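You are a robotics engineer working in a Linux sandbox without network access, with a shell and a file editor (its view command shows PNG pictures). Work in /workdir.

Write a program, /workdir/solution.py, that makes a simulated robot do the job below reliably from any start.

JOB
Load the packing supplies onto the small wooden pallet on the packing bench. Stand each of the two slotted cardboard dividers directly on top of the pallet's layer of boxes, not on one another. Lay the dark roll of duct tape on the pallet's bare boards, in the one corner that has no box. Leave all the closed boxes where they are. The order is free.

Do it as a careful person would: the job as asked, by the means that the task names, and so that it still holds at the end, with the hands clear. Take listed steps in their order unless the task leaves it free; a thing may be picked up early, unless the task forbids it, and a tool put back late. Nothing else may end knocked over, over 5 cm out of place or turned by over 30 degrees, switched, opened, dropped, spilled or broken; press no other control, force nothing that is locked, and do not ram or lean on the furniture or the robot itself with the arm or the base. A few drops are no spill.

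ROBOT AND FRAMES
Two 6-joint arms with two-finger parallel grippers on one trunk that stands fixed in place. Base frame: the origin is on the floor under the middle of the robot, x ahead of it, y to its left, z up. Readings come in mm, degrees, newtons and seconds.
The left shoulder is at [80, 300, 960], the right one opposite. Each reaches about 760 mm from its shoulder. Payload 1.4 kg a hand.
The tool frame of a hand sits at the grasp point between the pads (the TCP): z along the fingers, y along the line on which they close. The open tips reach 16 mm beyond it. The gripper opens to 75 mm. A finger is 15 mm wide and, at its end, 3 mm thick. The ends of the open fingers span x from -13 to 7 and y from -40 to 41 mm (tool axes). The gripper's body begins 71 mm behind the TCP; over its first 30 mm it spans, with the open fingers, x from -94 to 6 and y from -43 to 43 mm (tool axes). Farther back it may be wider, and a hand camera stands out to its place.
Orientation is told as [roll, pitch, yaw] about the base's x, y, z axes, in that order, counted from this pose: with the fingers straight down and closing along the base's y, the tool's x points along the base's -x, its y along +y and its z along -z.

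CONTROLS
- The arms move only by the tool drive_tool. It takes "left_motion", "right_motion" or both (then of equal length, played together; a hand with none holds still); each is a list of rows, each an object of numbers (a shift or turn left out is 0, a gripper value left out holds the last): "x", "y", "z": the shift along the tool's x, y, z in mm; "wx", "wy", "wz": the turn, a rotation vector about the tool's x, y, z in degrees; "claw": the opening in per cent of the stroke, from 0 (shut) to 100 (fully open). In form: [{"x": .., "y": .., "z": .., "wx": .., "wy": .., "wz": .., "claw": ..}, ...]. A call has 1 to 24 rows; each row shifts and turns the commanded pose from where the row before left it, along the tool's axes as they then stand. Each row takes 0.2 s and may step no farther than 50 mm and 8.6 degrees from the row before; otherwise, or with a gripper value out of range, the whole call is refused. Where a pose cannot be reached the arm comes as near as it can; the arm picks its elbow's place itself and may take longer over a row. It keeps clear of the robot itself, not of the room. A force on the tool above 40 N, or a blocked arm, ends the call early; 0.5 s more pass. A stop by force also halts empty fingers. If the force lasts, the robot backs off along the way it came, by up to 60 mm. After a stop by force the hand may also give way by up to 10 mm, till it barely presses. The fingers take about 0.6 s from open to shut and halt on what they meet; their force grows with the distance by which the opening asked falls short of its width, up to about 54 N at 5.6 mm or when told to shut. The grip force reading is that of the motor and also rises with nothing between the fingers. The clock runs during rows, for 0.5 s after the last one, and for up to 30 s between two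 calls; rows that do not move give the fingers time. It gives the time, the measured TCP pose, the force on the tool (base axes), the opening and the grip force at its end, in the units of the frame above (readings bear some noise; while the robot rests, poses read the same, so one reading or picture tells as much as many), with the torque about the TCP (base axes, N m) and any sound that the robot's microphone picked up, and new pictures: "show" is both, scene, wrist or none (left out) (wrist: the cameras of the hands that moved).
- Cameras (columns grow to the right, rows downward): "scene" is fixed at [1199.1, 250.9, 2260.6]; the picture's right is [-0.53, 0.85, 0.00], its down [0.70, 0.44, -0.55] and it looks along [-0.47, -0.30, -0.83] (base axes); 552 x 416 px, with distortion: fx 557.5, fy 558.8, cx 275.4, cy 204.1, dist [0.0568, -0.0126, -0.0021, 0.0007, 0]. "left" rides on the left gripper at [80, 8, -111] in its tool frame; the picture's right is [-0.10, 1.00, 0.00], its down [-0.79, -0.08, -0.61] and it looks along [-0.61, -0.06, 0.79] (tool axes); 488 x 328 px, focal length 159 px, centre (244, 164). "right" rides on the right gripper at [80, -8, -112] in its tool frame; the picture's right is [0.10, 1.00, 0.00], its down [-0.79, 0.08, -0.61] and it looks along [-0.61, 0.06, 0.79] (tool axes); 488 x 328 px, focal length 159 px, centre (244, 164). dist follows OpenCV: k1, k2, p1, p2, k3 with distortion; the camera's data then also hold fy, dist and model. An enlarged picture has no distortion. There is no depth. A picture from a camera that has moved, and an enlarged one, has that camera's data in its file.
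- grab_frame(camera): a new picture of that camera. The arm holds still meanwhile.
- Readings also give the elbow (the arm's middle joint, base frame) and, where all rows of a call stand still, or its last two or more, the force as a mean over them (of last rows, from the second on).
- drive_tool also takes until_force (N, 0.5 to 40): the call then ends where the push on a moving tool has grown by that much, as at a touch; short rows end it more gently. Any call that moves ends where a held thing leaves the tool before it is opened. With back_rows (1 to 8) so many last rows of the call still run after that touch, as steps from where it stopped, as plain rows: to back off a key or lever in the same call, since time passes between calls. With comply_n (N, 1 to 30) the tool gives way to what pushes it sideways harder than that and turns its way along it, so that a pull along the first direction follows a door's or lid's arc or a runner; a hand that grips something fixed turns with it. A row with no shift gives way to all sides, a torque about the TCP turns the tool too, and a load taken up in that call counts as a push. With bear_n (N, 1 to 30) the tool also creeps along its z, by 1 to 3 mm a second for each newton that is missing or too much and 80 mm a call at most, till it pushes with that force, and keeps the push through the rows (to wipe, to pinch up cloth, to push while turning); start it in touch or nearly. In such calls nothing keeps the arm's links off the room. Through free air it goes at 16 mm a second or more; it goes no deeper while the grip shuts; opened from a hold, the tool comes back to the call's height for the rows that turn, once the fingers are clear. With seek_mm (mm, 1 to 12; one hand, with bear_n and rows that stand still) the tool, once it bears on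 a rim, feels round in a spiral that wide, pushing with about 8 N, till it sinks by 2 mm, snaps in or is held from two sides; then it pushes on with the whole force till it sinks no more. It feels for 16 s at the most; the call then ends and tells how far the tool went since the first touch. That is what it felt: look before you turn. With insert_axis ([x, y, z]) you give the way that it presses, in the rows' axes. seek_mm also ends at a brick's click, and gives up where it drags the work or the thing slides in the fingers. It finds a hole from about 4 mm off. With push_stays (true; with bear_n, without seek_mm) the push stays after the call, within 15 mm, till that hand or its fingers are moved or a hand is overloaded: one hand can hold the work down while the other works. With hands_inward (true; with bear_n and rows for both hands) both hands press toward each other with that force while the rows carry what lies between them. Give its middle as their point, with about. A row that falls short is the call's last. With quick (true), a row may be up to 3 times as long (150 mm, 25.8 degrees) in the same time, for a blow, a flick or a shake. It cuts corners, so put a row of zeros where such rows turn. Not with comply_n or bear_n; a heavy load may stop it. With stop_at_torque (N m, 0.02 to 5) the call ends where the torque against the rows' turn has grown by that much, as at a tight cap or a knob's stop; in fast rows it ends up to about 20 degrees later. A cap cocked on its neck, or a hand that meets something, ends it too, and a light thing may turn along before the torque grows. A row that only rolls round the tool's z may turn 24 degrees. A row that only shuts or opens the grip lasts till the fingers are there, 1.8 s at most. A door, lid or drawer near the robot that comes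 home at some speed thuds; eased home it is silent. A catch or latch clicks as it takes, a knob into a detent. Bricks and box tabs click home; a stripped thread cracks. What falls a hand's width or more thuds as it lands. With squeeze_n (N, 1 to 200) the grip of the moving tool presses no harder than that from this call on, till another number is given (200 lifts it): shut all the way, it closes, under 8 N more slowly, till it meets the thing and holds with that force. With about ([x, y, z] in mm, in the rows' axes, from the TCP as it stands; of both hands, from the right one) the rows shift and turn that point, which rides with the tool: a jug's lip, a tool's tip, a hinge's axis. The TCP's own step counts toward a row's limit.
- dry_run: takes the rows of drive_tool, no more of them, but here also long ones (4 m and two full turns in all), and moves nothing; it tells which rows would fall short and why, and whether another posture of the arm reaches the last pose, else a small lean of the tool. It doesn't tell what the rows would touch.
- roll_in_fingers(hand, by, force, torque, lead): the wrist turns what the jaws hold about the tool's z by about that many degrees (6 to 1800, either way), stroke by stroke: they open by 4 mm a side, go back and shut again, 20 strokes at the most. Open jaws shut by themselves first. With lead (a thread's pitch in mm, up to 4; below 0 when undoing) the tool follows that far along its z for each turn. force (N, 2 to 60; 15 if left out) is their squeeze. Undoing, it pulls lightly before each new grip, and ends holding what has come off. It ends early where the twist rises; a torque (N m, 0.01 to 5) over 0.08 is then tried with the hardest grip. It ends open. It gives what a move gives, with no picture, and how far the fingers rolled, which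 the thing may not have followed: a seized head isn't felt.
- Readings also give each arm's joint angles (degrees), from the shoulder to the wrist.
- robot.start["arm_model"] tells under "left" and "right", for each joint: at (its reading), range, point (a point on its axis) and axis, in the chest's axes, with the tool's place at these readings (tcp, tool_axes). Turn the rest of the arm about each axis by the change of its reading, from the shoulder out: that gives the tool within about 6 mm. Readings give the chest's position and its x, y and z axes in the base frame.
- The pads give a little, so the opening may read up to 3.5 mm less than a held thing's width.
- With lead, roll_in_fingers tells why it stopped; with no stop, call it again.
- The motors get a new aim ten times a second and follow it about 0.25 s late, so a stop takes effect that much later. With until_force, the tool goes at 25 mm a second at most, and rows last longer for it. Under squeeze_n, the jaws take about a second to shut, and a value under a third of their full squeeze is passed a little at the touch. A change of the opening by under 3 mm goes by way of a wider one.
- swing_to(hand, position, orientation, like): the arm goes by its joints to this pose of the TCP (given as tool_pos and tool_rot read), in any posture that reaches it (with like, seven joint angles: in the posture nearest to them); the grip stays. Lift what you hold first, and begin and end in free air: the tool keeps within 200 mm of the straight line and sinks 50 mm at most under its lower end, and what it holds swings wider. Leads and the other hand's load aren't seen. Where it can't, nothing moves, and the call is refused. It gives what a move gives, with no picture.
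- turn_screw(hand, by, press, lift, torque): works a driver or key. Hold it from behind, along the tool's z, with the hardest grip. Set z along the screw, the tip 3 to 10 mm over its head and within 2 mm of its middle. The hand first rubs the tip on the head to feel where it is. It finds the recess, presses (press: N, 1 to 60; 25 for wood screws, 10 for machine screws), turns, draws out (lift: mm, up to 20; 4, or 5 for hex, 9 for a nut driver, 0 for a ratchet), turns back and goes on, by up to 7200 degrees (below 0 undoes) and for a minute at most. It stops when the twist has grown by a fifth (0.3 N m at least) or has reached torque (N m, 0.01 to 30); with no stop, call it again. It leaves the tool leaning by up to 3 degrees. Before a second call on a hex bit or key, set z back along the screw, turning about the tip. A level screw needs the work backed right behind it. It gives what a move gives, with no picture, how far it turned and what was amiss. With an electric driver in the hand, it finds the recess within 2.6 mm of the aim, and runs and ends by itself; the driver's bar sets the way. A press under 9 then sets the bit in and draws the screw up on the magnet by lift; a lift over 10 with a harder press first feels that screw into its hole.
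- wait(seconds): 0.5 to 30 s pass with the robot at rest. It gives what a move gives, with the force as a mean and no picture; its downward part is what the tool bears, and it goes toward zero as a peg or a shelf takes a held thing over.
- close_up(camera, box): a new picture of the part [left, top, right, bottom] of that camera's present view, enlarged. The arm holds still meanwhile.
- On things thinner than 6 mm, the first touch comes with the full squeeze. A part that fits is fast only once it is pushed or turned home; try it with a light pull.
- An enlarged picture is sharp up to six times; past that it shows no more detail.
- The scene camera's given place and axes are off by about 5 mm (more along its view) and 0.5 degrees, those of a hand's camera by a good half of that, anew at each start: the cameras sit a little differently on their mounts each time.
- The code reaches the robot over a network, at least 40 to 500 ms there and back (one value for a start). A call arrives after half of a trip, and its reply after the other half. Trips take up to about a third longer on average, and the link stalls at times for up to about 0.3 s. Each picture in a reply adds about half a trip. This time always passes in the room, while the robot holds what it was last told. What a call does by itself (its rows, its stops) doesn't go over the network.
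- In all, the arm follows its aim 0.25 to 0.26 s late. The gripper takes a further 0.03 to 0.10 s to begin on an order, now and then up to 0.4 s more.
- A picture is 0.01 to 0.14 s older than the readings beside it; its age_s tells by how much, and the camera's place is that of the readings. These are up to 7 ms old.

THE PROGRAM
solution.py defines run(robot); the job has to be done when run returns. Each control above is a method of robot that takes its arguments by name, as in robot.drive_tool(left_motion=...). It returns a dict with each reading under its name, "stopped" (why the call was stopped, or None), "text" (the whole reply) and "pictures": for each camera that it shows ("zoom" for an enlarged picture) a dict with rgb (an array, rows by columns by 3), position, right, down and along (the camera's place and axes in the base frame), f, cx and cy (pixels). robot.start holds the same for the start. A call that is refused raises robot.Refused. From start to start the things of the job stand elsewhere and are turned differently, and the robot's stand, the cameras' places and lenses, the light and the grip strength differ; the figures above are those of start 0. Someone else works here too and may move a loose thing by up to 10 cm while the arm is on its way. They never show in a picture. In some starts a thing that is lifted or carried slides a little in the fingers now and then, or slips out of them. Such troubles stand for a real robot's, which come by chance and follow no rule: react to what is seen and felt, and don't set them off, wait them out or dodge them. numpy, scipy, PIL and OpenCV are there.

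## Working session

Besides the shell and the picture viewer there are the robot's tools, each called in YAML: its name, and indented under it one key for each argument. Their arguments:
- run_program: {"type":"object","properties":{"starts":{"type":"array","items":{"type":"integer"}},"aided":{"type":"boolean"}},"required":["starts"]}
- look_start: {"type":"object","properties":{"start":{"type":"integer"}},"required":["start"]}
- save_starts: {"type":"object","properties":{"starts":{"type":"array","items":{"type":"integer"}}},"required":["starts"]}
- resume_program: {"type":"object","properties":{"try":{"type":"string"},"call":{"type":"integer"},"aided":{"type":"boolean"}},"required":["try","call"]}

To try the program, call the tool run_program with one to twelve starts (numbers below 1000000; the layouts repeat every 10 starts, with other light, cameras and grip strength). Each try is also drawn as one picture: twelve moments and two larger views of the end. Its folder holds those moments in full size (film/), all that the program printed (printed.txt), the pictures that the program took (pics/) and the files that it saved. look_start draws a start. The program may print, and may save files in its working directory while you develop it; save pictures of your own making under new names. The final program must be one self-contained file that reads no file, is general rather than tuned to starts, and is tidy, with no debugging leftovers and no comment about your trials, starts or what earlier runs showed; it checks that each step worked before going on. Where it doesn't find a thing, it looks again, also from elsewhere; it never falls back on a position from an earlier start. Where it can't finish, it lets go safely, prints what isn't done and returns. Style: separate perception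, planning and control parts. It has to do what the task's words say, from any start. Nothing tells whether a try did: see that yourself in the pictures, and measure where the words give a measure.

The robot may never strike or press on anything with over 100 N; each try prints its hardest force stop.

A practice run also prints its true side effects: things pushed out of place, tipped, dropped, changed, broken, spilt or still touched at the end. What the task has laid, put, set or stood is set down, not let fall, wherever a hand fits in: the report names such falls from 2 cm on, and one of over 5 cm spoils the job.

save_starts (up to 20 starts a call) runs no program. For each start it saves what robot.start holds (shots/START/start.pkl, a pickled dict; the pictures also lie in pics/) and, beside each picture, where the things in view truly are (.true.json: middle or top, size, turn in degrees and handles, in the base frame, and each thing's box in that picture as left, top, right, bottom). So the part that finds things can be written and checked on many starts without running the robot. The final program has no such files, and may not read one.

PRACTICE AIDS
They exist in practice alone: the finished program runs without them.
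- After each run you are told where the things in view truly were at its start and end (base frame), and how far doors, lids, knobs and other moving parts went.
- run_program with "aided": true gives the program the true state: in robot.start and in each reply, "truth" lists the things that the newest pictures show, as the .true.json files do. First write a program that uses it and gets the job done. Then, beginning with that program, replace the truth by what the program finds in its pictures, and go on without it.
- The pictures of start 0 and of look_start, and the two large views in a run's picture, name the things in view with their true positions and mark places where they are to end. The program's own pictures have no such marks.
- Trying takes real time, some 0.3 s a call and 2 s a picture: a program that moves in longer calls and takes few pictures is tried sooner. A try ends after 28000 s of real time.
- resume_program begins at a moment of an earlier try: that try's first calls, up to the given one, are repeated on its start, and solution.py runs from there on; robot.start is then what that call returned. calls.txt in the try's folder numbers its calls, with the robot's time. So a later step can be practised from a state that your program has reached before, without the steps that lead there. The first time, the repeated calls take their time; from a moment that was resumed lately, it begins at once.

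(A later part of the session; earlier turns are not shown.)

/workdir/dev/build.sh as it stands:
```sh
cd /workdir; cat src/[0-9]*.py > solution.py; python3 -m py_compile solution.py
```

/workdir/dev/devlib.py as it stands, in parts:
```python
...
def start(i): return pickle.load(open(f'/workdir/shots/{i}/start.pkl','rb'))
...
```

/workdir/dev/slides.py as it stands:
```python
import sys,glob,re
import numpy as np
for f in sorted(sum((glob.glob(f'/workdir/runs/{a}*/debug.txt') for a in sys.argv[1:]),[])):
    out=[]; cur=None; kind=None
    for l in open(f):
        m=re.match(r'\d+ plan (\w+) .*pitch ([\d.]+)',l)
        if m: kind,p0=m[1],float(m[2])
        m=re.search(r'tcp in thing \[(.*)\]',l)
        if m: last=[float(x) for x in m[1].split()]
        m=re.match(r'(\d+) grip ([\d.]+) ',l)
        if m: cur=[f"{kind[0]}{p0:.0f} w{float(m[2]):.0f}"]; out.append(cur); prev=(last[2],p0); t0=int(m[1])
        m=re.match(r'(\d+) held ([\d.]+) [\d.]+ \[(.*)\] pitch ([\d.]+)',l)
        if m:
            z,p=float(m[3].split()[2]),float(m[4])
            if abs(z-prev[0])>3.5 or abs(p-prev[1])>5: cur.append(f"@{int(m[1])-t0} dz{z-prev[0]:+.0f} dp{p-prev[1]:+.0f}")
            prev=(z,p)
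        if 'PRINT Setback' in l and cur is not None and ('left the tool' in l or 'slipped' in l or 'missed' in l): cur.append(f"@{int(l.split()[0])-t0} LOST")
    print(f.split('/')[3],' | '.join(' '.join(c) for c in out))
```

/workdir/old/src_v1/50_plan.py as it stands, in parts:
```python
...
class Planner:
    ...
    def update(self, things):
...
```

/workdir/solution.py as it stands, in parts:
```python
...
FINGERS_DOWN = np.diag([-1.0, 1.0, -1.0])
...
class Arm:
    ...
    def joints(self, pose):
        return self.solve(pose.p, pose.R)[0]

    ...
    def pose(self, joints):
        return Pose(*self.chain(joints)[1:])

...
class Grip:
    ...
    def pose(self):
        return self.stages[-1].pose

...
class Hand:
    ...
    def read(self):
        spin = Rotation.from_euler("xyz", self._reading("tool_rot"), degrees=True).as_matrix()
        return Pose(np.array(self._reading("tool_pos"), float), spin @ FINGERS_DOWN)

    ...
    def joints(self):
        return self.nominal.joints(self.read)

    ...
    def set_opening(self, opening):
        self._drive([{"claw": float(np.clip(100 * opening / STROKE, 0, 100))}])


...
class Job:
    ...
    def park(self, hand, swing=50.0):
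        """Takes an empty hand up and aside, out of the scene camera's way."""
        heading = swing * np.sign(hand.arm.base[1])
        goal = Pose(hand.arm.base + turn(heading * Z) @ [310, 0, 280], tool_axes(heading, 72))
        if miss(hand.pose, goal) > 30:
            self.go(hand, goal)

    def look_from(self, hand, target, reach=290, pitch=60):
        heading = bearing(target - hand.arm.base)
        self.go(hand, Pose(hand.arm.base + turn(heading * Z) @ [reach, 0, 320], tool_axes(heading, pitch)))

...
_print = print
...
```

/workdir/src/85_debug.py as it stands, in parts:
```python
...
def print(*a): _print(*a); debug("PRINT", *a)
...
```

```bash
cd /workdir; python3 dev/slides.py 029; for s in 126; do awk '/TEST drop/{f=1} f' runs/029_start$s/debug.txt | grep -v "measure\|rough" | cut -c1-170 | head -48; done
```

```text
029_start120 d85 w1 | d80 w1 | t68 w23 | t44 w22
029_start121 d95 w1 | d80 w1 | t62 w21 | t36 w20
029_start122 d95 w1 | d80 w1 @11 dz+8 dp+1 @29 dz+6 dp+4 | t68 w24 @8 dz+13 dp-1 | t70 w22 | t36 w22
029_start123 d95 w1 | d80 w1 | t64 w22 | t36 w21 | t36 w21 @6 dz-4 dp-0
029_start124 d80 w1 @15 dz+4 dp+2 | d75 w1 @21 dz+4 dp+3 | t52 w22 | t36 w21 @6 LOST | t36 w21
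029_start125 d95 w1 | d90 w1 | t72 w0 | t74 w0 | t78 w18 | t50 w24 @6 dz-4 dp-1
029_start126 d95 w1 | d80 w1 | t62 w23
029_start127 d95 w1 | d90 w1 | t64 w22 | t38 w21
029_start128 d80 w1 | d75 w1 @28 dz+8 dp+5 | t56 w23 | t38 w21
029_start129 d95 w1 | d80 w1 | t64 w21 | t30 w20
029_start130 d85 w1 | d80 w1 | t66 w22 @7 dz+40 dp+2 @10 LOST | t66 w24 @7 dz+2 dp-10
029_start131 d95 w1 | d80 w1 | t62 w23 | t36 w20 | t36 w21 | t36 w22
291 PRINT TEST drop near [ 452.  -62. 1078.]
292 PRINT Setback: test drop.
296 new way False
296 route left [ 259.  538. 1240.]
304 PRINT Setback: the left hand fell short of its way.
304 new way False
304 route left [ 259.  538. 1240.]
306 survey divider True [ 615.9 -386.  1061.9] 0; divider True [ 675.6 -144.5 1062.2] 15; tape True [449.3 223.1 852. ] 0;
306 plan tape [449.3 223.1 852. ] left [ -8.2 -45.   36.9] pitch 38.00 [474.3 -40.  953.7] -44.65
318 new way False
318 route left [368. 192. 984.]
323 sight 50 tape <[455.6 228.9 856.4] yaw 0.4 tilt 0.7 s 0.95 n 78> moved [6.3 5.8 4.4] tcp in thing [-96.6 -53.  134. ]
323 learn left [-0.6  0.7 -0.4 -5.1 -3.7 -2.7] 0.64 [-0.9  0.2  0.1 -1.5  1.4 -2.6]
323 plan tape [450.7 223.7 852.8] left [ -8.1 -45.1  36.9] pitch 38.00 [474.3 -40.  953.7] -44.65
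326 new way False
326 route left [370. 193. 985.]
327 sight 51 tape <[451.5 225.7 853.6] yaw 0.1 tilt 0.5 s 0.95 n 78> moved [0.8 2.  0.9] tcp in thing [-88.7 -36.4 123.3]
327 learn left [-0.2  0.  -0.1 -0.8 -1.3 -0.7] 0.20 [-1.   0.2  0.2 -1.6  1.2 -2.7]
334 sight 52 tape <[450.1 220.7 854. ] yaw -0.4 tilt 0.5 s 0.92 n 77> moved [-1.  -3.2  0.9] tcp in thing [-28.3 -46.9  85.2]
334 learn left [ 0.2 -0.1  0.4  1.2  2.7 -1.1] 0.30 [-0.8  0.3  0.3 -1.8  1.5 -2.6]
344 sight 53 tape <[449.9 223.6 853.9] yaw 0.0 tilt 0.5 s 0.92 n 76> moved [-0.9  0.2  0.4] tcp in thing [-10.8 -54.4  72.1]
344 learn left [-0.1 -0.1 -0.1  0.8 -0.1 -0.3] 0.11 [-0.8  0.3  0.3 -1.9  1.4 -2.6]
352 sight 54 tape <[450.2 222.1 853.8] yaw -0.3 tilt 0.5 s 0.91 n 75> moved [-0.3 -1.3  0.1] tcp in thing [-10.8 -52.7  71.8]
352 learn left [-0.1 -0.   0.3  0.5  1.3 -0. ] 0.15 [-0.7  0.3  0.3 -1.9  1.5 -2.7]
360 sight 55 tape <[450.7 223.4 853.6] yaw 0.1 tilt 0.4 s 0.92 n 76> moved [ 0.3  0.4 -0.2] tcp in thing [-10.8 -53.6  72.2]
360 learn left [ 0.   0.  -0.1 -0.3 -0.4  0.2] 0.07 [-0.7  0.3  0.3 -1.9  1.5 -2.7]
374 sight 56 tape <[450.1 222.  853.7] yaw -0.2 tilt 0.6 s 0.81 n 69> moved [-0.4 -1.2  0. ] tcp in thing [-10.6 -54.3  34. ]
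374 learn left [ 0.  -0.1  0.2  0.5  1.1 -0.1] 0.13 [-0.6  0.3  0.3 -2.   1.6 -2.7]
383 sight 57 tape <[450.3 223.6 853.7] yaw 0.4 tilt 1.1 s 0.85 n 30> moved [-0.3  0.7 -0.2] tcp in thing [-11.1 -58.4  33.8]
383 learn left [ 0.7 -0.4 -0.4 -0.4 -1.1 -0.6] 0.54 [-0.9  0.3  0.4 -2.4  2.1 -2.1]
392 sight 58 tape <[451.1 224.4 854.5] yaw -0.2 tilt 0.8 s 0.88 n 69> moved [-0.2  0.9  0.1] tcp in thing [-11.6 -57.3  39.2]
392 learn left [-0.8  0.4  0.1  0.7 -0.4  0.7] 0.52 [-0.7  0.4  0.3 -2.1  1.5 -2.6]
404 PRINT Setback: the left hand doesn't get to the tape.
404 new way False
404 route left [ 259.  538. 1240.]
409 survey divider True [ 615.6 -386.3 1061.7] 0; divider True [ 675.5 -144.5 1062.1] 15; tape True [448.6 222.7 852.3] 0;
409 plan tape [448.6 222.7 852.3] left [ -8.3 -45.   36.9] pitch 38.00 [474.3 -40.  953.7] -44.65
413 new way False
413 route left [368. 192. 985.]
417 sight 62 tape <[452.2 224.7 852.2] yaw 0.4 tilt 0.2 s 0.96 n 78> moved [ 3.6  2.1 -0.2] tcp in thing [-93.6 -49.9 138. ]
417 learn left [ 0.   0.2 -0.4 -3.5 -1.6  0.5] 0.44 [-1.   0.2  0.3 -1.7  1.4 -2.5]
417 plan tape [449.9 223.  852. ] left [ -8.2 -45.   36.9] pitch 38.00 [474.3 -40.  953.7] -44.65
420 new way False
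420 route left [369. 192. 984.]
421 sight 63 tape <[450.5 224.7 853. ] yaw 0.0 tilt 0.4 s 0.94 n 78> moved [0.6 1.7 1. ] tcp in thing [-86.6 -33.9 125.6]
421 learn left [-0.3  0.1 -0.  -0.4 -1.  -0.7] 0.16 [-1.   0.2  0.3 -1.7  1.1 -2.7]
427 sight 64 tape <[449.  220.6 853.1] yaw -0.4 tilt 0.6 s 0.93 n 76> moved [-1.  -2.5  0.9] tcp in thing [-31.2 -46.   83.3]
427 learn left [ 0.1 -0.2  0.4  1.1  2.1 -1.1] 0.28 [-0.9  0.3  0.4 -2.   1.4 -2.7]
```

```bash
cd /workdir && python3 - <<'E'
import pickle,numpy as np
s=pickle.load(open('shots/6/start.pkl','rb'))
print(s['arm_model']['left']['range'], s['arm_model']['left']['at'])
E
t0=$(grep "TEST drop" runs/029_start126/debug.txt | cut -d' ' -f1); awk -v t=$t0 '$1>t' runs/029_start126/moves.txt | sed 's/ff [0-9.]* //' | cut -c1-215 | head -50
```

```text
[[-148.0, 173.0], [-88.0, 118.0], [0.0, 0.0], [2.0, 175.0], [-88.0, 88.0], [2.0, 178.0], [-118.0, 118.0]] [-0.32, 4.8, 0.0, 87.46, 87.76, 90.42, -0.28]
291.1 left n4 true [ 452.4  -62.1 1077.6] aim [ 454.8  -89.7 1077.7] op 41.8 F [-4.8, 4.9, -3.1] q [43.46, 13.22, 90.29, 12.69, 92.77, -0.06] lead [1.46, 4.83, -6.45, 1.85, -1.73, -1.3]  []
292.3 left n1 true [ 452.8  -62.6 1078.1] aim [ 457.6  -65.4 1097.3] op 0.0 F [2.1, -1.3, 2.1] q [43.49, 13.34, 90.02, 12.81, 92.71, -0.53] lead [0.07, -0.74, -0.28, -2.85, 0.67, -0.12]  []
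294.0 left n1 true [ 452.7  -62.7 1078. ] aim [ 457.6  -65.4 1097.3] op 49.6 F [-0.4, -0.1, 1.1] q [43.51, 13.4, 89.89, 12.98, 92.73, -0.53] lead [0.05, -0.79, -0.16, -3.02, 0.65, -0.13]  []
295.1 left n2 true [ 453.7  -65.8 1104.5] aim [ 458.5  -66.3 1120.2] op 49.6 F [0.7, 0.7, 0.3] q [43.56, 14.53, 82.28, 19.64, 92.33, -0.73] lead [-0.01, -0.94, 0.55, -3.22, 0.95, -0.2]  []
296.5 left n3 true [ 436.3  -54.6 1123.2] aim [ 436.6  -50.6 1139.7] op 49.6 F [3.3, -1.8, 0.9] q [44.11, 10.16, 83.76, 22.04, 92.65, -0.61] lead [0.1, -2.38, 2.13, -3.51, 1.39, 0.12]  []
302.0 left n24 true [ 398.3  461.2 1241.8] aim [ 253.9  536.9 1248.5] op 49.6 F [1.8, -1.0, 0.4] q [-23.05, -15.22, 84.49, 40.34, 94.11, -4.42] lead [-27.64, -14.34, 8.87, 2.14, -5.23, 1.86]  []
304.4 left n8 true [ 271.1  533.  1269.7] aim [ 253.9  536.9 1248.5] op 49.6 F [2.6, -0.7, 2.2] q [-44.29, -25.23, 85.82, 45.4, 94.99, -4.86] lead [-6.4, -4.33, 7.54, -2.92, -6.1, 2.3]  []
305.6 left n2 true [ 253.2  533.4 1236.7] aim [ 254.2  536.7 1248.6] op 49.6 F [2.4, 0.7, 4.2] q [-50.52, -28.56, 92.35, 46.2, 88.57, -2.74] lead [-0.18, -1.0, 1.02, -3.76, 0.32, 0.69]  []
318.4 left n1 true [ 253.5  533.  1236.1] aim [ 254.2  536.7 1248.6] op 57.6 F [1.1, -0.1, 2.0] q [-50.8, -28.65, 92.52, 46.15, 87.88, -2.71] lead [0.11, -0.92, 0.85, -3.71, 1.01, 0.65]  []
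323.1 left n19 true [358.7 173.9 989.4] aim [376.7 190.3 984.2] op 57.6 F [-2.3, 1.3, 0.0] q [23.09, -14.47, 120.82, 36.56, 92.55, 9.73] lead [-2.14, 1.69, 0.5, -3.38, 2.53, -3.22]  []
326.4 left n1 true [354.9 170.6 987.3] aim [373.3 187.  982.2] op 57.6 F [0.2, 1.2, 0.8] q [23.15, -14.49, 120.88, 36.52, 92.59, 9.78] lead [-2.2, 1.72, 0.44, -3.34, 2.49, -3.27]  []
327.4 left n1 true [363.5 188.2 977.2] aim [385.1 208.1 980.4] op 57.6 F [-2.2, 0.0, -1.7] q [21.24, -11.7, 119.88, 37.38, 94.6, 5.81] lead [-2.78, 1.31, -0.6, -3.12, 2.59, -3.65]  []
330.8 left n3 true [383.3 179.5 967.2] aim [404.7 198.3 967.2] op 57.6 F [-4.8, 1.7, -0.8] q [21.17, -7.52, 119.12, 32.85, 94.68, 5.83] lead [-2.78, 1.63, -0.35, -3.48, 1.78, -4.0]  []
331.9 left n2 true [401.3 175.8 950.9] aim [424.  196.8 953.5] op 57.6 F [0.1, -1.2, 1.1] q [20.56, -3.0, 118.87, 28.35, 94.41, 5.4] lead [-3.13, 1.66, -1.05, -2.9, 1.4, -4.22]  []
333.1 left n2 true [418.7 174.1 937.4] aim [444.8 194.7 942.9] op 57.6 F [-2.5, -0.3, 0.5] q [19.59, 1.04, 118.29, 24.31, 93.62, 4.5] lead [-3.01, 2.2, -2.38, -2.19, 1.59, -3.87]  []
334.1 left n1 true [422.2 174.3 939.7] aim [447.8 194.9 947.9] op 57.6 F [-2.0, 0.7, -3.3] q [19.65, 1.01, 118.2, 23.57, 94.23, 4.5] lead [-2.86, 1.53, -1.89, -2.72, 1.89, -3.88]  []
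337.6 left n3 true [433.4 169.  933.5] aim [458.2 188.5 938.4] op 57.6 F [-3.9, 1.1, -1.6] q [19.99, 4.04, 116.29, 22.54, 93.9, 4.61] lead [-2.82, 1.98, -2.07, -2.33, 1.32, -3.81]  []
338.7 left n2 true [442.2 167.3 927.7] aim [466.  190.3 929.8] op 57.6 F [-5.0, 0.5, -1.5] q [19.44, 6.78, 114.27, 22.55, 93.03, 4.38] lead [-3.01, 1.93, -1.66, -2.38, 1.6, -4.01]  []
339.9 left n2 true [440.4 168.6 926.5] aim [460.5 192.6 930.3] op 57.6 F [4.0, -1.1, 0.2] q [19.35, 6.75, 114.35, 23.01, 93.05, 4.34] lead [-3.03, 1.34, -1.61, -1.33, 1.57, -3.96]  []
340.8 left n1 true [437.5 169.4 925. ] aim [459.7 192.9 929.8] op 57.6 F [-0.5, 0.5, -2.8] q [19.41, 6.69, 114.47, 23.66, 93.07, 4.34] lead [-3.09, 1.37, -1.66, -1.85, 1.57, -3.97]  []
341.8 left n1 true [439.8 168.8 926. ] aim [462.7 192.1 931.5] op 57.6 F [1.5, -1.3, 0.0] q [19.35, 6.72, 114.46, 23.03, 93.04, 4.34] lead [-3.03, 1.28, -1.53, -2.22, 1.63, -3.98]  []
342.8 left n1 true [439.6 168.8 925.9] aim [461.2 192.9 930.5] op 57.6 F [1.7, -0.5, 0.2] q [19.36, 6.68, 114.52, 23.01, 93.04, 4.35] lead [-3.02, 1.34, -1.6, -1.73, 1.78, -3.98]  []
343.8 left n1 true [439.7 169.  925.9] aim [461.6 192.9 930.7] op 57.6 F [0.1, -0.4, -0.7] q [19.33, 6.69, 114.51, 23.0, 93.02, 4.32] lead [-2.98, 1.3, -1.53, -1.9, 1.85, -3.95]  []
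346.9 left n1 true [439.3 169.2 925.2] aim [460.6 193.4 929.9] op 57.6 F [-0.1, -0.3, -0.8] q [19.35, 6.74, 114.47, 23.3, 93.05, 4.27] lead [-2.87, 1.25, -1.51, -1.75, 2.2, -3.82]  []
347.8 left n1 true [439.6 168.9 925.4] aim [462.8 193.8 930.8] op 57.6 F [-1.5, 0.9, -0.9] q [19.51, 6.76, 114.44, 23.24, 93.4, 4.32] lead [-3.01, 1.29, -1.51, -2.23, 2.28, -3.86]  []
348.8 left n1 true [439.7 169.6 925.4] aim [462.2 194.2 930.4] op 57.6 F [2.1, -0.7, 0.2] q [19.41, 6.73, 114.47, 23.24, 93.4, 4.32] lead [-2.9, 1.33, -1.57, -1.99, 2.37, -3.86]  []
349.7 left n1 true [439.8 170.1 925.6] aim [462.4 194.2 930.6] op 57.6 F [0.8, -1.0, 0.5] q [19.34, 6.71, 114.45, 23.28, 93.42, 4.35] lead [-2.85, 1.33, -1.52, -2.13, 2.37, -3.89]  []
350.7 left n1 true [439.6 169.7 925.6] aim [462.2 193.7 930.7] op 57.6 F [1.7, 0.4, 0.4] q [19.45, 6.7, 114.46, 23.29, 93.52, 4.35] lead [-2.99, 1.31, -1.55, -2.08, 1.99, -3.9]  []
351.6 left n1 true [439.7 169.1 925.6] aim [462.1 193.3 930.8] op 57.6 F [-0.1, 0.2, -0.4] q [19.53, 6.69, 114.51, 23.14, 93.51, 4.33] lead [-3.06, 1.32, -1.59, -1.96, 1.84, -3.88]  []
354.8 left n1 true [439.9 170.  925.5] aim [461.7 192.8 930.5] op 57.6 F [-2.8, 1.2, -1.7] q [19.55, 6.73, 114.44, 23.27, 93.52, 4.35] lead [-2.86, 1.26, -1.46, -2.08, 1.79, -3.97]  []
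355.8 left n1 true [440.  170.3 925.6] aim [462.  192.6 930.6] op 57.6 F [0.6, 1.0, -1.4] q [19.5, 6.72, 114.43, 23.29, 93.49, 4.31] lead [-2.8, 1.32, -1.53, -2.08, 1.8, -3.92]  []
356.8 left n1 true [439.8 170.2 925.5] aim [461.9 192.6 930.6] op 57.6 F [-1.7, 1.0, -1.3] q [19.52, 6.7, 114.48, 23.27, 93.5, 4.33] lead [-2.84, 1.33, -1.59, -2.01, 1.74, -3.95]  []
357.7 left n1 true [439.9 170.2 925.6] aim [462.1 192.3 930.8] op 57.6 F [-1.3, 0.3, -0.9] q [19.52, 6.71, 114.44, 23.29, 93.5, 4.33] lead [-2.83, 1.29, -1.5, -2.19, 1.67, -3.94]  []
358.6 left n1 true [439.9 170.1 925.6] aim [461.8 192.1 930.7] op 57.6 F [-0.7, 1.2, -1.2] q [19.53, 6.72, 114.43, 23.29, 93.51, 4.34] lead [-2.86, 1.3, -1.53, -2.07, 1.56, -3.96]  []
359.6 left n1 true [440.6 169.7 926. ] aim [461.7 191.8 930.6] op 57.6 F [1.7, -0.8, 0.0] q [19.4, 6.7, 114.46, 23.06, 93.09, 4.14] lead [-2.72, 1.33, -1.56, -1.82, 1.87, -3.75]  []
363.6 left n5 true [438.4 163.5 918.9] aim [458.6 186.1 917. ] op 57.6 F [0.1, 1.4, 2.2] q [20.24, 7.17, 115.69, 21.25, 93.05, 4.49] lead [-2.75, 1.98, -1.14, -2.15, 1.97, -3.64]  []
365.0 left n3 true [437.7 163.7 911.7] aim [458.9 188.3 909.8] op 57.6 F [1.3, 0.2, 2.0] q [20.28, 7.76, 116.61, 20.04, 93.16, 4.54] lead [-3.02, 1.89, -0.9, -2.61, 2.02, -3.84]  []
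366.3 left n3 true [437.3 165.8 904.8] aim [459.5 190.2 902.2] op 57.6 F [0.7, 0.2, 1.7] q [20.08, 8.0, 118.11, 18.12, 93.33, 4.61] lead [-3.03, 2.2, -1.05, -2.81, 1.96, -4.01]  []
367.6 left n3 true [438.3 165.3 896.4] aim [460.5 191.1 894.5] op 57.6 F [-0.9, -0.2, 2.3] q [20.09, 9.06, 118.9, 16.36, 93.27, 4.54] lead [-3.26, 1.94, -0.84, -2.99, 1.87, -4.04]  []
368.8 left n2 true [436.6 167.1 888.4] aim [460.9 193.6 887.9] op 57.6 F [0.7, 0.3, 2.3] q [20.23, 9.28, 120.81, 14.0, 94.01, 4.56] lead [-3.63, 2.24, -1.58, -2.52, 1.39, -4.16]  []
370.1 left n3 true [439.5 166.7 889.1] aim [464.6 190.5 894.8] op 57.6 F [2.4, -0.5, 1.2] q [20.06, 9.2, 121.23, 12.63, 93.81, 4.53] lead [-3.27, 1.62, -2.03, -2.06, 1.43, -4.12]  []
371.2 left n1 true [437.1 167.3 887.4] aim [462.4 192.3 892.9] op 57.6 F [-1.9, 0.7, -1.1] q [20.3, 9.08, 121.66, 12.67, 94.31, 4.58] lead [-3.41, 1.66, -2.06, -2.0, 1.55, -4.16]  []
372.3 left n1 true [439.5 166.5 888.2] aim [464.1 191.5 893.7] op 57.6 F [-0.8, 1.1, -1.5] q [20.29, 9.08, 121.87, 11.65, 94.33, 4.6] lead [-3.29, 1.54, -1.87, -2.08, 1.74, -4.19]  []
373.3 left n1 true [439.5 167.  887.9] aim [462.8 192.1 892.3] op 57.6 F [2.4, -1.1, 0.7] q [20.26, 9.08, 121.94, 11.58, 94.41, 4.58] lead [-3.15, 1.54, -1.73, -1.94, 1.98, -4.15]  []
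374.2 left n1 true [439.6 167.6 888. ] aim [463.4 192.4 892.5] op 57.6 F [1.5, -0.6, -2.7] q [20.34, 9.02, 122.04, 11.48, 94.8, 4.56] lead [-3.19, 1.6, -1.75, -2.11, 1.89, -4.12]  []
377.3 left n2 true [438.6 164.8 888.2] aim [461.5 187.1 892.1] op 57.6 F [0.5, 0.1, -0.2] q [21.04, 9.02, 121.95, 11.7, 95.18, 4.8] lead [-3.02, 1.61, -1.66, -2.14, 1.49, -3.89]  []
378.4 left n2 true [439.7 165.9 888.2] aim [463.3 190.8 892.9] op 57.6 F [1.9, -1.7, 0.0] q [20.76, 9.04, 122.04, 11.38, 95.01, 4.81] lead [-3.4, 1.53, -1.74, -2.01, 1.26, -4.37]  []
379.3 left n1 true [439.7 165.8 888.1] aim [462.4 190.3 892.1] op 57.6 F [1.1, -1.2, -0.6] q [20.78, 9.05, 122.04, 11.36, 95.02, 4.82] lead [-3.38, 1.53, -1.66, -1.91, 1.11, -4.38]  []
380.3 left n1 true [439.2 165.9 887.7] aim [462.3 190.  892. ] op 57.6 F [2.6, -2.0, 1.0] q [20.79, 9.05, 122.1, 11.41, 95.02, 4.83] lead [-3.37, 1.55, -1.71, -1.99, 1.05, -4.39]  []
381.2 left n1 true [439.2 166.  887.7] aim [463.4 189.8 892.5] op 57.6 F [1.5, -1.1, -0.9] q [20.77, 9.04, 122.11, 11.41, 95.01, 4.82] lead [-3.33, 1.55, -1.67, -2.38, 1.19, -4.38]  []
```

```bash
cd /workdir && grep -l "fell short" runs/*/printed.txt | grep -v 029; for s in 130 122; do echo == $s; awk '/plan tape/{f=1} f' runs/029_start$s/debug.txt | grep "grip\|held\|PRINT\|down\|survey" | cut -c1-150 | head -14; done; echo; t0=$(grep "grip 2" runs/029_start130/debug.txt | head -1 | cut -d' ' -f1); awk -v t=$t0 '$1>t-1' runs/029_start130/moves.txt | cut -c1-100 | head -8; echo == 124;  t0=$(grep "grip 2" runs/029_start124/debug.txt | sed -n 2p | cut -d' ' -f1); awk -v t=$t0 '$1>t-1' runs/029_start124/moves.txt | cut -c1-100 | head -6;  echo == 131; awk '/TEST drop/{f=1} f' runs/029_start131/debug.txt | grep "plan\|grip \|held\|PRINT\|down" | cut -c1-150
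```

```text
runs/006_start13/printed.txt
runs/012_start31/printed.txt
runs/015_start55/printed.txt
== 130
277 grip miss [-0.1 -1.5 -1.1] [0.3 0.2 0. ] thing [727.9 154.2 963.5]
280 grip 22.30 54.30
287 held 0.00 0.39 [ -8.6 -40.1  83.7] pitch 67.67 swing 0
287 PRINT The tape sits loosely in the fingers and is put back for a new grip.
290 PRINT Setback: the left hand was stopped: stopped in row 1 (left hand): the held thing left the tool; the commanded pose is now the measured one.
302 survey divider True [ 604.8 -431.5 1059.6] 1; divider True [ 663.6 -172.7 1061.9] 16; tape True [716.  152.9 959.5] -3;
337 grip miss [ 1.1 -0.3 -1.3] [-0.1  0.2  0.2] thing [723.3 150.5 963.7]
341 grip 24.10 53.60
348 held 21.60 10.34 [-11.1 -44.5  45.3] pitch 55.76 swing 0
354 PRINT TEST drop near [ 485.   62. 1066.]
355 PRINT Setback: test drop.
366 PRINT Setback: the left hand fell short of its way.
366 survey divider True [ 604.7 -431.6 1059.5] 1; divider True [ 663.6 -172.8 1061.9] 16; tape True [566.6  85.5 848.3] -0;
459 PRINT Setback: the left hand doesn't get to the tape.
== 122
253 grip miss [ 2.1 -2.8 -2.5] [-0.7 -0.2 -1. ] thing [745.  234.3 969.7]
255 grip 24.40 54.40
263 held 16.80 0.75 [-16.6 -42.5  56.4] pitch 67.12 swing 0
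263 PRINT The tape sits loosely in the fingers and is put back for a new grip.
273 down [ 7.4 -0.8  1.7]
285 survey divider True [ 608.1 -384.3 1062. ] -1; divider True [ 668.8 -133.1 1063.6] 15; tape True [740.2 239.2 962.6] -0;
312 grip miss [ 0.  -5.1 -1.1] [ 0.3  0.7 -0.5] thing [751.3 237.4 968.9]
315 grip 22.40 54.40
322 held 21.80 2.92 [ -8.4 -41.1  46.1] pitch 66.91 swing 0
327 PRINT TEST drop near [ 476.  114. 1062.]
329 PRINT Setback: test drop.
337 PRINT Setback: the left hand fell short of its way.
338 survey divider True [ 608.1 -384.3 1062. ] -1; divider True [ 668.9 -133.1 1063.6] 15; tape True [513.6 140.7 851.2] -0;
409 PRINT Setback: the left hand doesn't get to the tape.

280.2 left n1 true [ 715.6  109.9 1008.5] aim [ 714.9  109.9 1018.2] op 22.3 ff 54.3 F [2.2, -0.8, 0
283.5 left n3 true [ 710.6  112.  1010.7] aim [ 710.5  113.3 1035.1] op 22.0 ff 54.4 F [-4.3, 0.7, -
285.5 left n5 true [ 702.   113.7 1027. ] aim [ 707.   115.2 1060.6] op 21.6 ff 54.2 F [15.1, -2.8, 
286.8 left n2 true [ 705.3  113.4 1031.4] aim [ 714.   115.  1061.1] op 21.6 ff 54.4 F [-3.4, 0.7, -
290.1 left n3 true [ 712.7  110.9 1046.5] aim [ 712.7  110.9 1046.5] op 0.0 ff 38.6 F [1.8, -1.1, 1.
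291.6 left n1 true [ 712.5  111.2 1049.5] aim [ 712.7  110.9 1046.5] op 50.4 ff 0.1 F [8.2, -2.3, 2.
293.0 left n3 true [ 712.8  111.5 1077.6] aim [ 713.9  111.3 1072.7] op 50.4 ff 0.0 F [-8.7, 2.3, -2
294.4 left n3 true [ 695.2  120.3 1085.4] aim [ 694.7  121.7 1093.8] op 50.4 ff 0.0 F [6.8, -3.0, 3.
== 124
285.0 left n1 true [434.6 110.5 886. ] aim [448.2 108.2 894.5] op 21.4 ff 55.4 F [-2.6, 1.0, 0.3] q 
288.0 left n4 true [427.2 113.1 889.1] aim [447.2 107.9 916.4] op 21.4 ff 56.1 F [1.6, -0.8, -4.6] q
289.2 left n3 true [423.  114.9 902.2] aim [446.4 108.5 932.8] op 21.4 ff 55.8 F [1.7, -1.0, -3.8] q
290.4 left n3 true [428.5 112.5 925.3] aim [445.9 108.5 944.9] op 0.0 ff 43.3 F [2.3, 0.5, -1.7] q [
291.3 left n4 true [429.3 112.7 925.5] aim [429.3 112.7 925.5] op 0.0 ff 43.3 F [-0.5, -0.2, -0.2] q
292.4 left n1 true [429.3 112.6 925.6] aim [429.3 112.7 925.5] op 49.8 ff 0.1 F [0.3, 0.5, -0.3] q [
== 131
269 PRINT TEST drop near [ 442.   59. 1061.]
270 PRINT Setback: test drop.
279 PRINT Setback: the left hand fell short of its way.
280 plan tape [506.6 138.5 857.4] left [16.  43.1 37.1] pitch 36.00 [460.4 -45.5 958.2] -0.06
298 plan tape [509.3 136.7 858.1] left [16.1 43.  37.1] pitch 36.00 [460.4 -45.5 958.2] -0.06
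319 grip miss [-0.7 -1.8 -0.5] [-0.4  0.3  0.9] thing [508.5 137.2 858.7]
322 grip 19.60 51.10
327 held 19.60 0.80 [18.4 44.7 36.6] pitch 35.83 swing 0
327 held 19.60 0.77 [18.4 44.7 36.5] pitch 35.80 swing 0
327 held 19.60 0.72 [18.4 44.6 36.3] pitch 35.76 swing 0
327 held 19.60 0.71 [18.5 44.6 36.4] pitch 35.84 swing 0
327 held 19.60 0.66 [18.3 44.7 36.4] pitch 35.77 swing 0
344 held 19.60 0.37 [18.3 44.6 36.5] pitch 35.84 swing 0
349 held 19.60 0.28 [18.5 44.6 36.2] pitch 35.62 swing 0
355 held 19.60 0.32 [18.2 45.  36.6] pitch 35.68 swing 0
366 down [ 2.9 -5.1 -0.2]
377 plan tape [470.9 136.4 857. ] left [21.3 40.7 37.1] pitch 36.00 [460.4 -45.5 958.2] 4.94
385 plan tape [471.9 135.7 856.8] left [21.3 40.7 37.1] pitch 36.00 [460.4 -45.5 958.2] 4.94
407 grip miss [-0.8 -2.9 -0.5] [-0.7  0.5  1. ] thing [471.1 136.3 857.7]
410 grip 20.90 50.80
415 held 20.90 1.04 [23.7 42.8 36.6] pitch 36.00 swing 0
423 PRINT Setback: the left hand fell short of its way.
423 held 20.90 0.28 [23.8 42.9 36.9] pitch 35.91 swing 0
423 held 20.90 0.28 [23.8 43.  36.8] pitch 35.87 swing 0
423 held 20.90 0.28 [23.8 43.  36.9] pitch 35.88 swing 0
423 held 20.90 0.32 [23.7 43.  36.9] pitch 35.78 swing 0
440 held 20.90 1.64 [23.5 43.1 36.2] pitch 35.73 swing 0
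445 held 20.90 0.44 [24.  42.8 36.4] pitch 35.80 swing 0
455 held 20.90 1.01 [24.1 42.8 36.8] pitch 35.79 swing 0
472 down [ 4.1 -9.6  1.3]
483 plan tape [471.7 132.7 857.4] left [24.5 38.8 37.1] pitch 36.00 [460.4 -45.5 958.2] 9.94
492 plan tape [472.8 131.9 857.2] left [24.6 38.8 37.1] pitch 36.00 [460.4 -45.5 958.2] 9.94
535 grip miss [-4.  -8.7 -2.2] [-2.  -0.4 -0.3] thing [472.  132.9 858.1]
538 grip 21.60 50.60
545 held 21.60 1.39 [28.5 39.8 34.3] pitch 37.04 swing 0
552 held 21.40 1.30 [28.7 40.3 34.8] pitch 37.07 swing 0
559 held 21.40 0.89 [28.6 39.9 34.7] pitch 37.00 swing 0
564 held 21.40 0.37 [28.3 39.4 34.1] pitch 36.89 swing 0
575 down [ 0.4 -3.   1.3]
586 PRINT Done: both dividers stand on the boxes and the tape lies in the free corner.
```

```bash
cd /workdir && sh dev/build.sh && cat >> solution.py <<'E'


def run(robot):
    job = Job(robot)
    for hand in job.hands:
        job.park(hand)
        r = hand.link.readings
        def show(t): _print(hand.side, t, "read", hand.read.p, "cmd", hand.nominal.pose(hand.command).p, "lead", (hand.command - hand.joints).round(2).tolist(), "t", r["time_s"])
        show("parked")
        for k in range(2):
            aim = hand.nominal.pose(hand.command if k == 0 else hand.joints)
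            cmd = hand.nominal.joints(aim)
            rot = Rotation.from_matrix(aim.R @ FINGERS_DOWN.T).as_euler("xyz", degrees=True)
            rep = robot.swing_to(hand=hand.side, position=[float(v) for v in aim.p], orientation=[float(v) for v in rot], like=[float(v) for v in r[f"{hand.side}_joint angles"]])
            r.update(rep); hand.command = cmd
            if k == 0: _print(rep["text"][:200].replace("\n", " | "))
            show("swung")
            hand.set_opening(60); show("rest")
        job.look_from(hand, hand.arm.base + X - 0.8 * np.sign(hand.arm.base[1]) * Y, 300); show("look")
        job.park(hand); show("parked")
E
```

```text
(no output)
```

run_program:
  starts: [6]

```text
start 6: the program ran to its end; ended at 33 s after 17 calls; force stops 0; side effects: none; picture: runs/030_start6/film.png
truly, at the start (base frame, mm): small cardboard divider middle [520.0, 230.0, 1085.0], turned -90.0 degrees; pallet stack top [610.0, -250.0, 1070.0], turned -90.0 degrees; small cardboard divider middle [520.0, 229.0, 935.0], turned -90.0 degrees; duct tape middle [722.0, 276.0, 994.0], turned -94.0 degrees; free pallet corner top [475.0, -50.0, 960.0], turned -90.0 degrees; cardboard box middle [476.0, -448.0, 1015.0], turned -90.0 degrees; cardboard box middle [476.0, -250.0, 1015.0], turned -90.0 degrees; cardboard box middle [610.0, -448.0, 1015.0], turned -90.0 degrees; cardboard box middle [610.0, -250.0, 1015.0], turned -91.0 degrees; small wooden pallet middle [610.0, -250.0, 910.0], turned -90.0 degrees; cardboard box middle [730.0, 230.0, 915.0], turned -90.0 degrees
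truly, at the end (base frame, mm): small cardboard divider middle [520.0, 230.0, 1085.0], turned -90.0 degrees; pallet stack top [610.0, -250.0, 1070.0], turned -90.0 degrees; small cardboard divider middle [520.0, 229.0, 935.0], turned -90.0 degrees; duct tape middle [722.0, 276.0, 994.0], turned -94.0 degrees; free pallet corner top [475.0, -50.0, 960.0], turned -90.0 degrees; cardboard box middle [476.0, -448.0, 1015.0], turned -90.0 degrees; cardboard box middle [476.0, -250.0, 1015.0], turned -90.0 degrees; cardboard box middle [610.0, -448.0, 1015.0], turned -90.0 degrees
right parked read [ 257.8 -536.8 1242. ] cmd [ 257.4 -538.3 1246.2] lead [-0.02, -0.12, -0.08, -0.79, 0.47, 0.22] t 4.1
time_s: 4.9 | left_tool_pos: [305.3, 302.9, 1033.1] | left_tool_rot: [0.4, 0.0, 0.1] | left_contact_force: [0.7, 0.2, -1.1] | left_ft_torque: [-0.01, 0.01, 0.04] | left_opening: 75.0 | left_finger_force: 0.0 | left
right swung read [ 257.7 -537.  1242.3] cmd [ 257.4 -538.3 1246.2] lead [0.05, -0.09, -0.11, -0.69, 0.54, 0.25] t 4.9
right rest read [ 258.1 -538.  1243.6] cmd [ 257.4 -538.3 1246.2] lead [-0.22, -0.1, -0.17, -0.22, -0.11, 0.11] t 5.9
right swung read [ 258.1 -538.1 1243.7] cmd [ 258.1 -538.  1243.6] lead [0.01, 0.06, -0.11, 0.14, 0.0, 0.03] t 6.7
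right rest read [ 258.1 -538.1 1243.7] cmd [ 258.1 -538.  1243.6] lead [0.01, 0.06, -0.11, 0.14, 0.0, 0.03] t 7.4
right look read [ 299.4 -109.1 1275.5] cmd [ 298.2 -108.  1274.6] lead [0.23, 0.06, -0.01, 0.21, -0.19, -0.2] t 11.6
right parked read [ 260.1 -533.7 1239.9] cmd [ 257.9 -536.  1241.4] lead [-1.13, -0.3, 0.41, -0.77, -1.03, -0.14] t 15.8
left parked read [ 258.5  536.7 1239.6] cmd [ 259.8  538.3 1245.1] lead [0.08, 0.43, -0.9, -0.32, 0.3, 0.5] t 21.0
time_s: 21.8 | left_tool_pos: [259.0, 537.1, 1241.6] | left_tool_rot: [0.7, -72.3, 49.2] | left_contact_force: [-1.3, -0.2, -3.1] | left_ft_torque: [0.02, 0.07, -0.04] | left_opening: 75.0 | left_finger_force: 0.
left swung read [ 259.   537.1 1241.6] cmd [ 259.8  538.3 1245.1] lead [-0.12, 0.22, -0.45, -0.35, -0.09, 0.34] t 21.8
left rest read [ 258.8  537.5 1242.4] cmd [ 259.8  538.3 1245.1] lead [0.03, 0.16, -0.3, -0.34, 0.07, 0.35] t 22.7
left swung read [ 259.   537.3 1242.4] cmd [ 258.8  537.5 1242.4] lead [-0.01, 0.0, -0.0, -0.0, 0.09, 0.03] t 23.5
left rest read [ 259.   537.3 1242.3] cmd [ 258.8  537.5 1242.4] lead [-0.01, 0.02, -0.04, 0.02, 0.09, 0.03] t 24.3
left look read [ 297.3  109.1 1273.9] cmd [ 296.7  108.4 1276.4] lead [0.36, 1.01, -2.11, 1.3, 0.47, 0.46] t 28.5
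left parked read [ 256.5  535.6 1249. ] cmd [ 256.4  535.7 1249.3] lead [-0.43, -0.14, 0.19, -0.26, -0.75, -0.06] t 32.9
```

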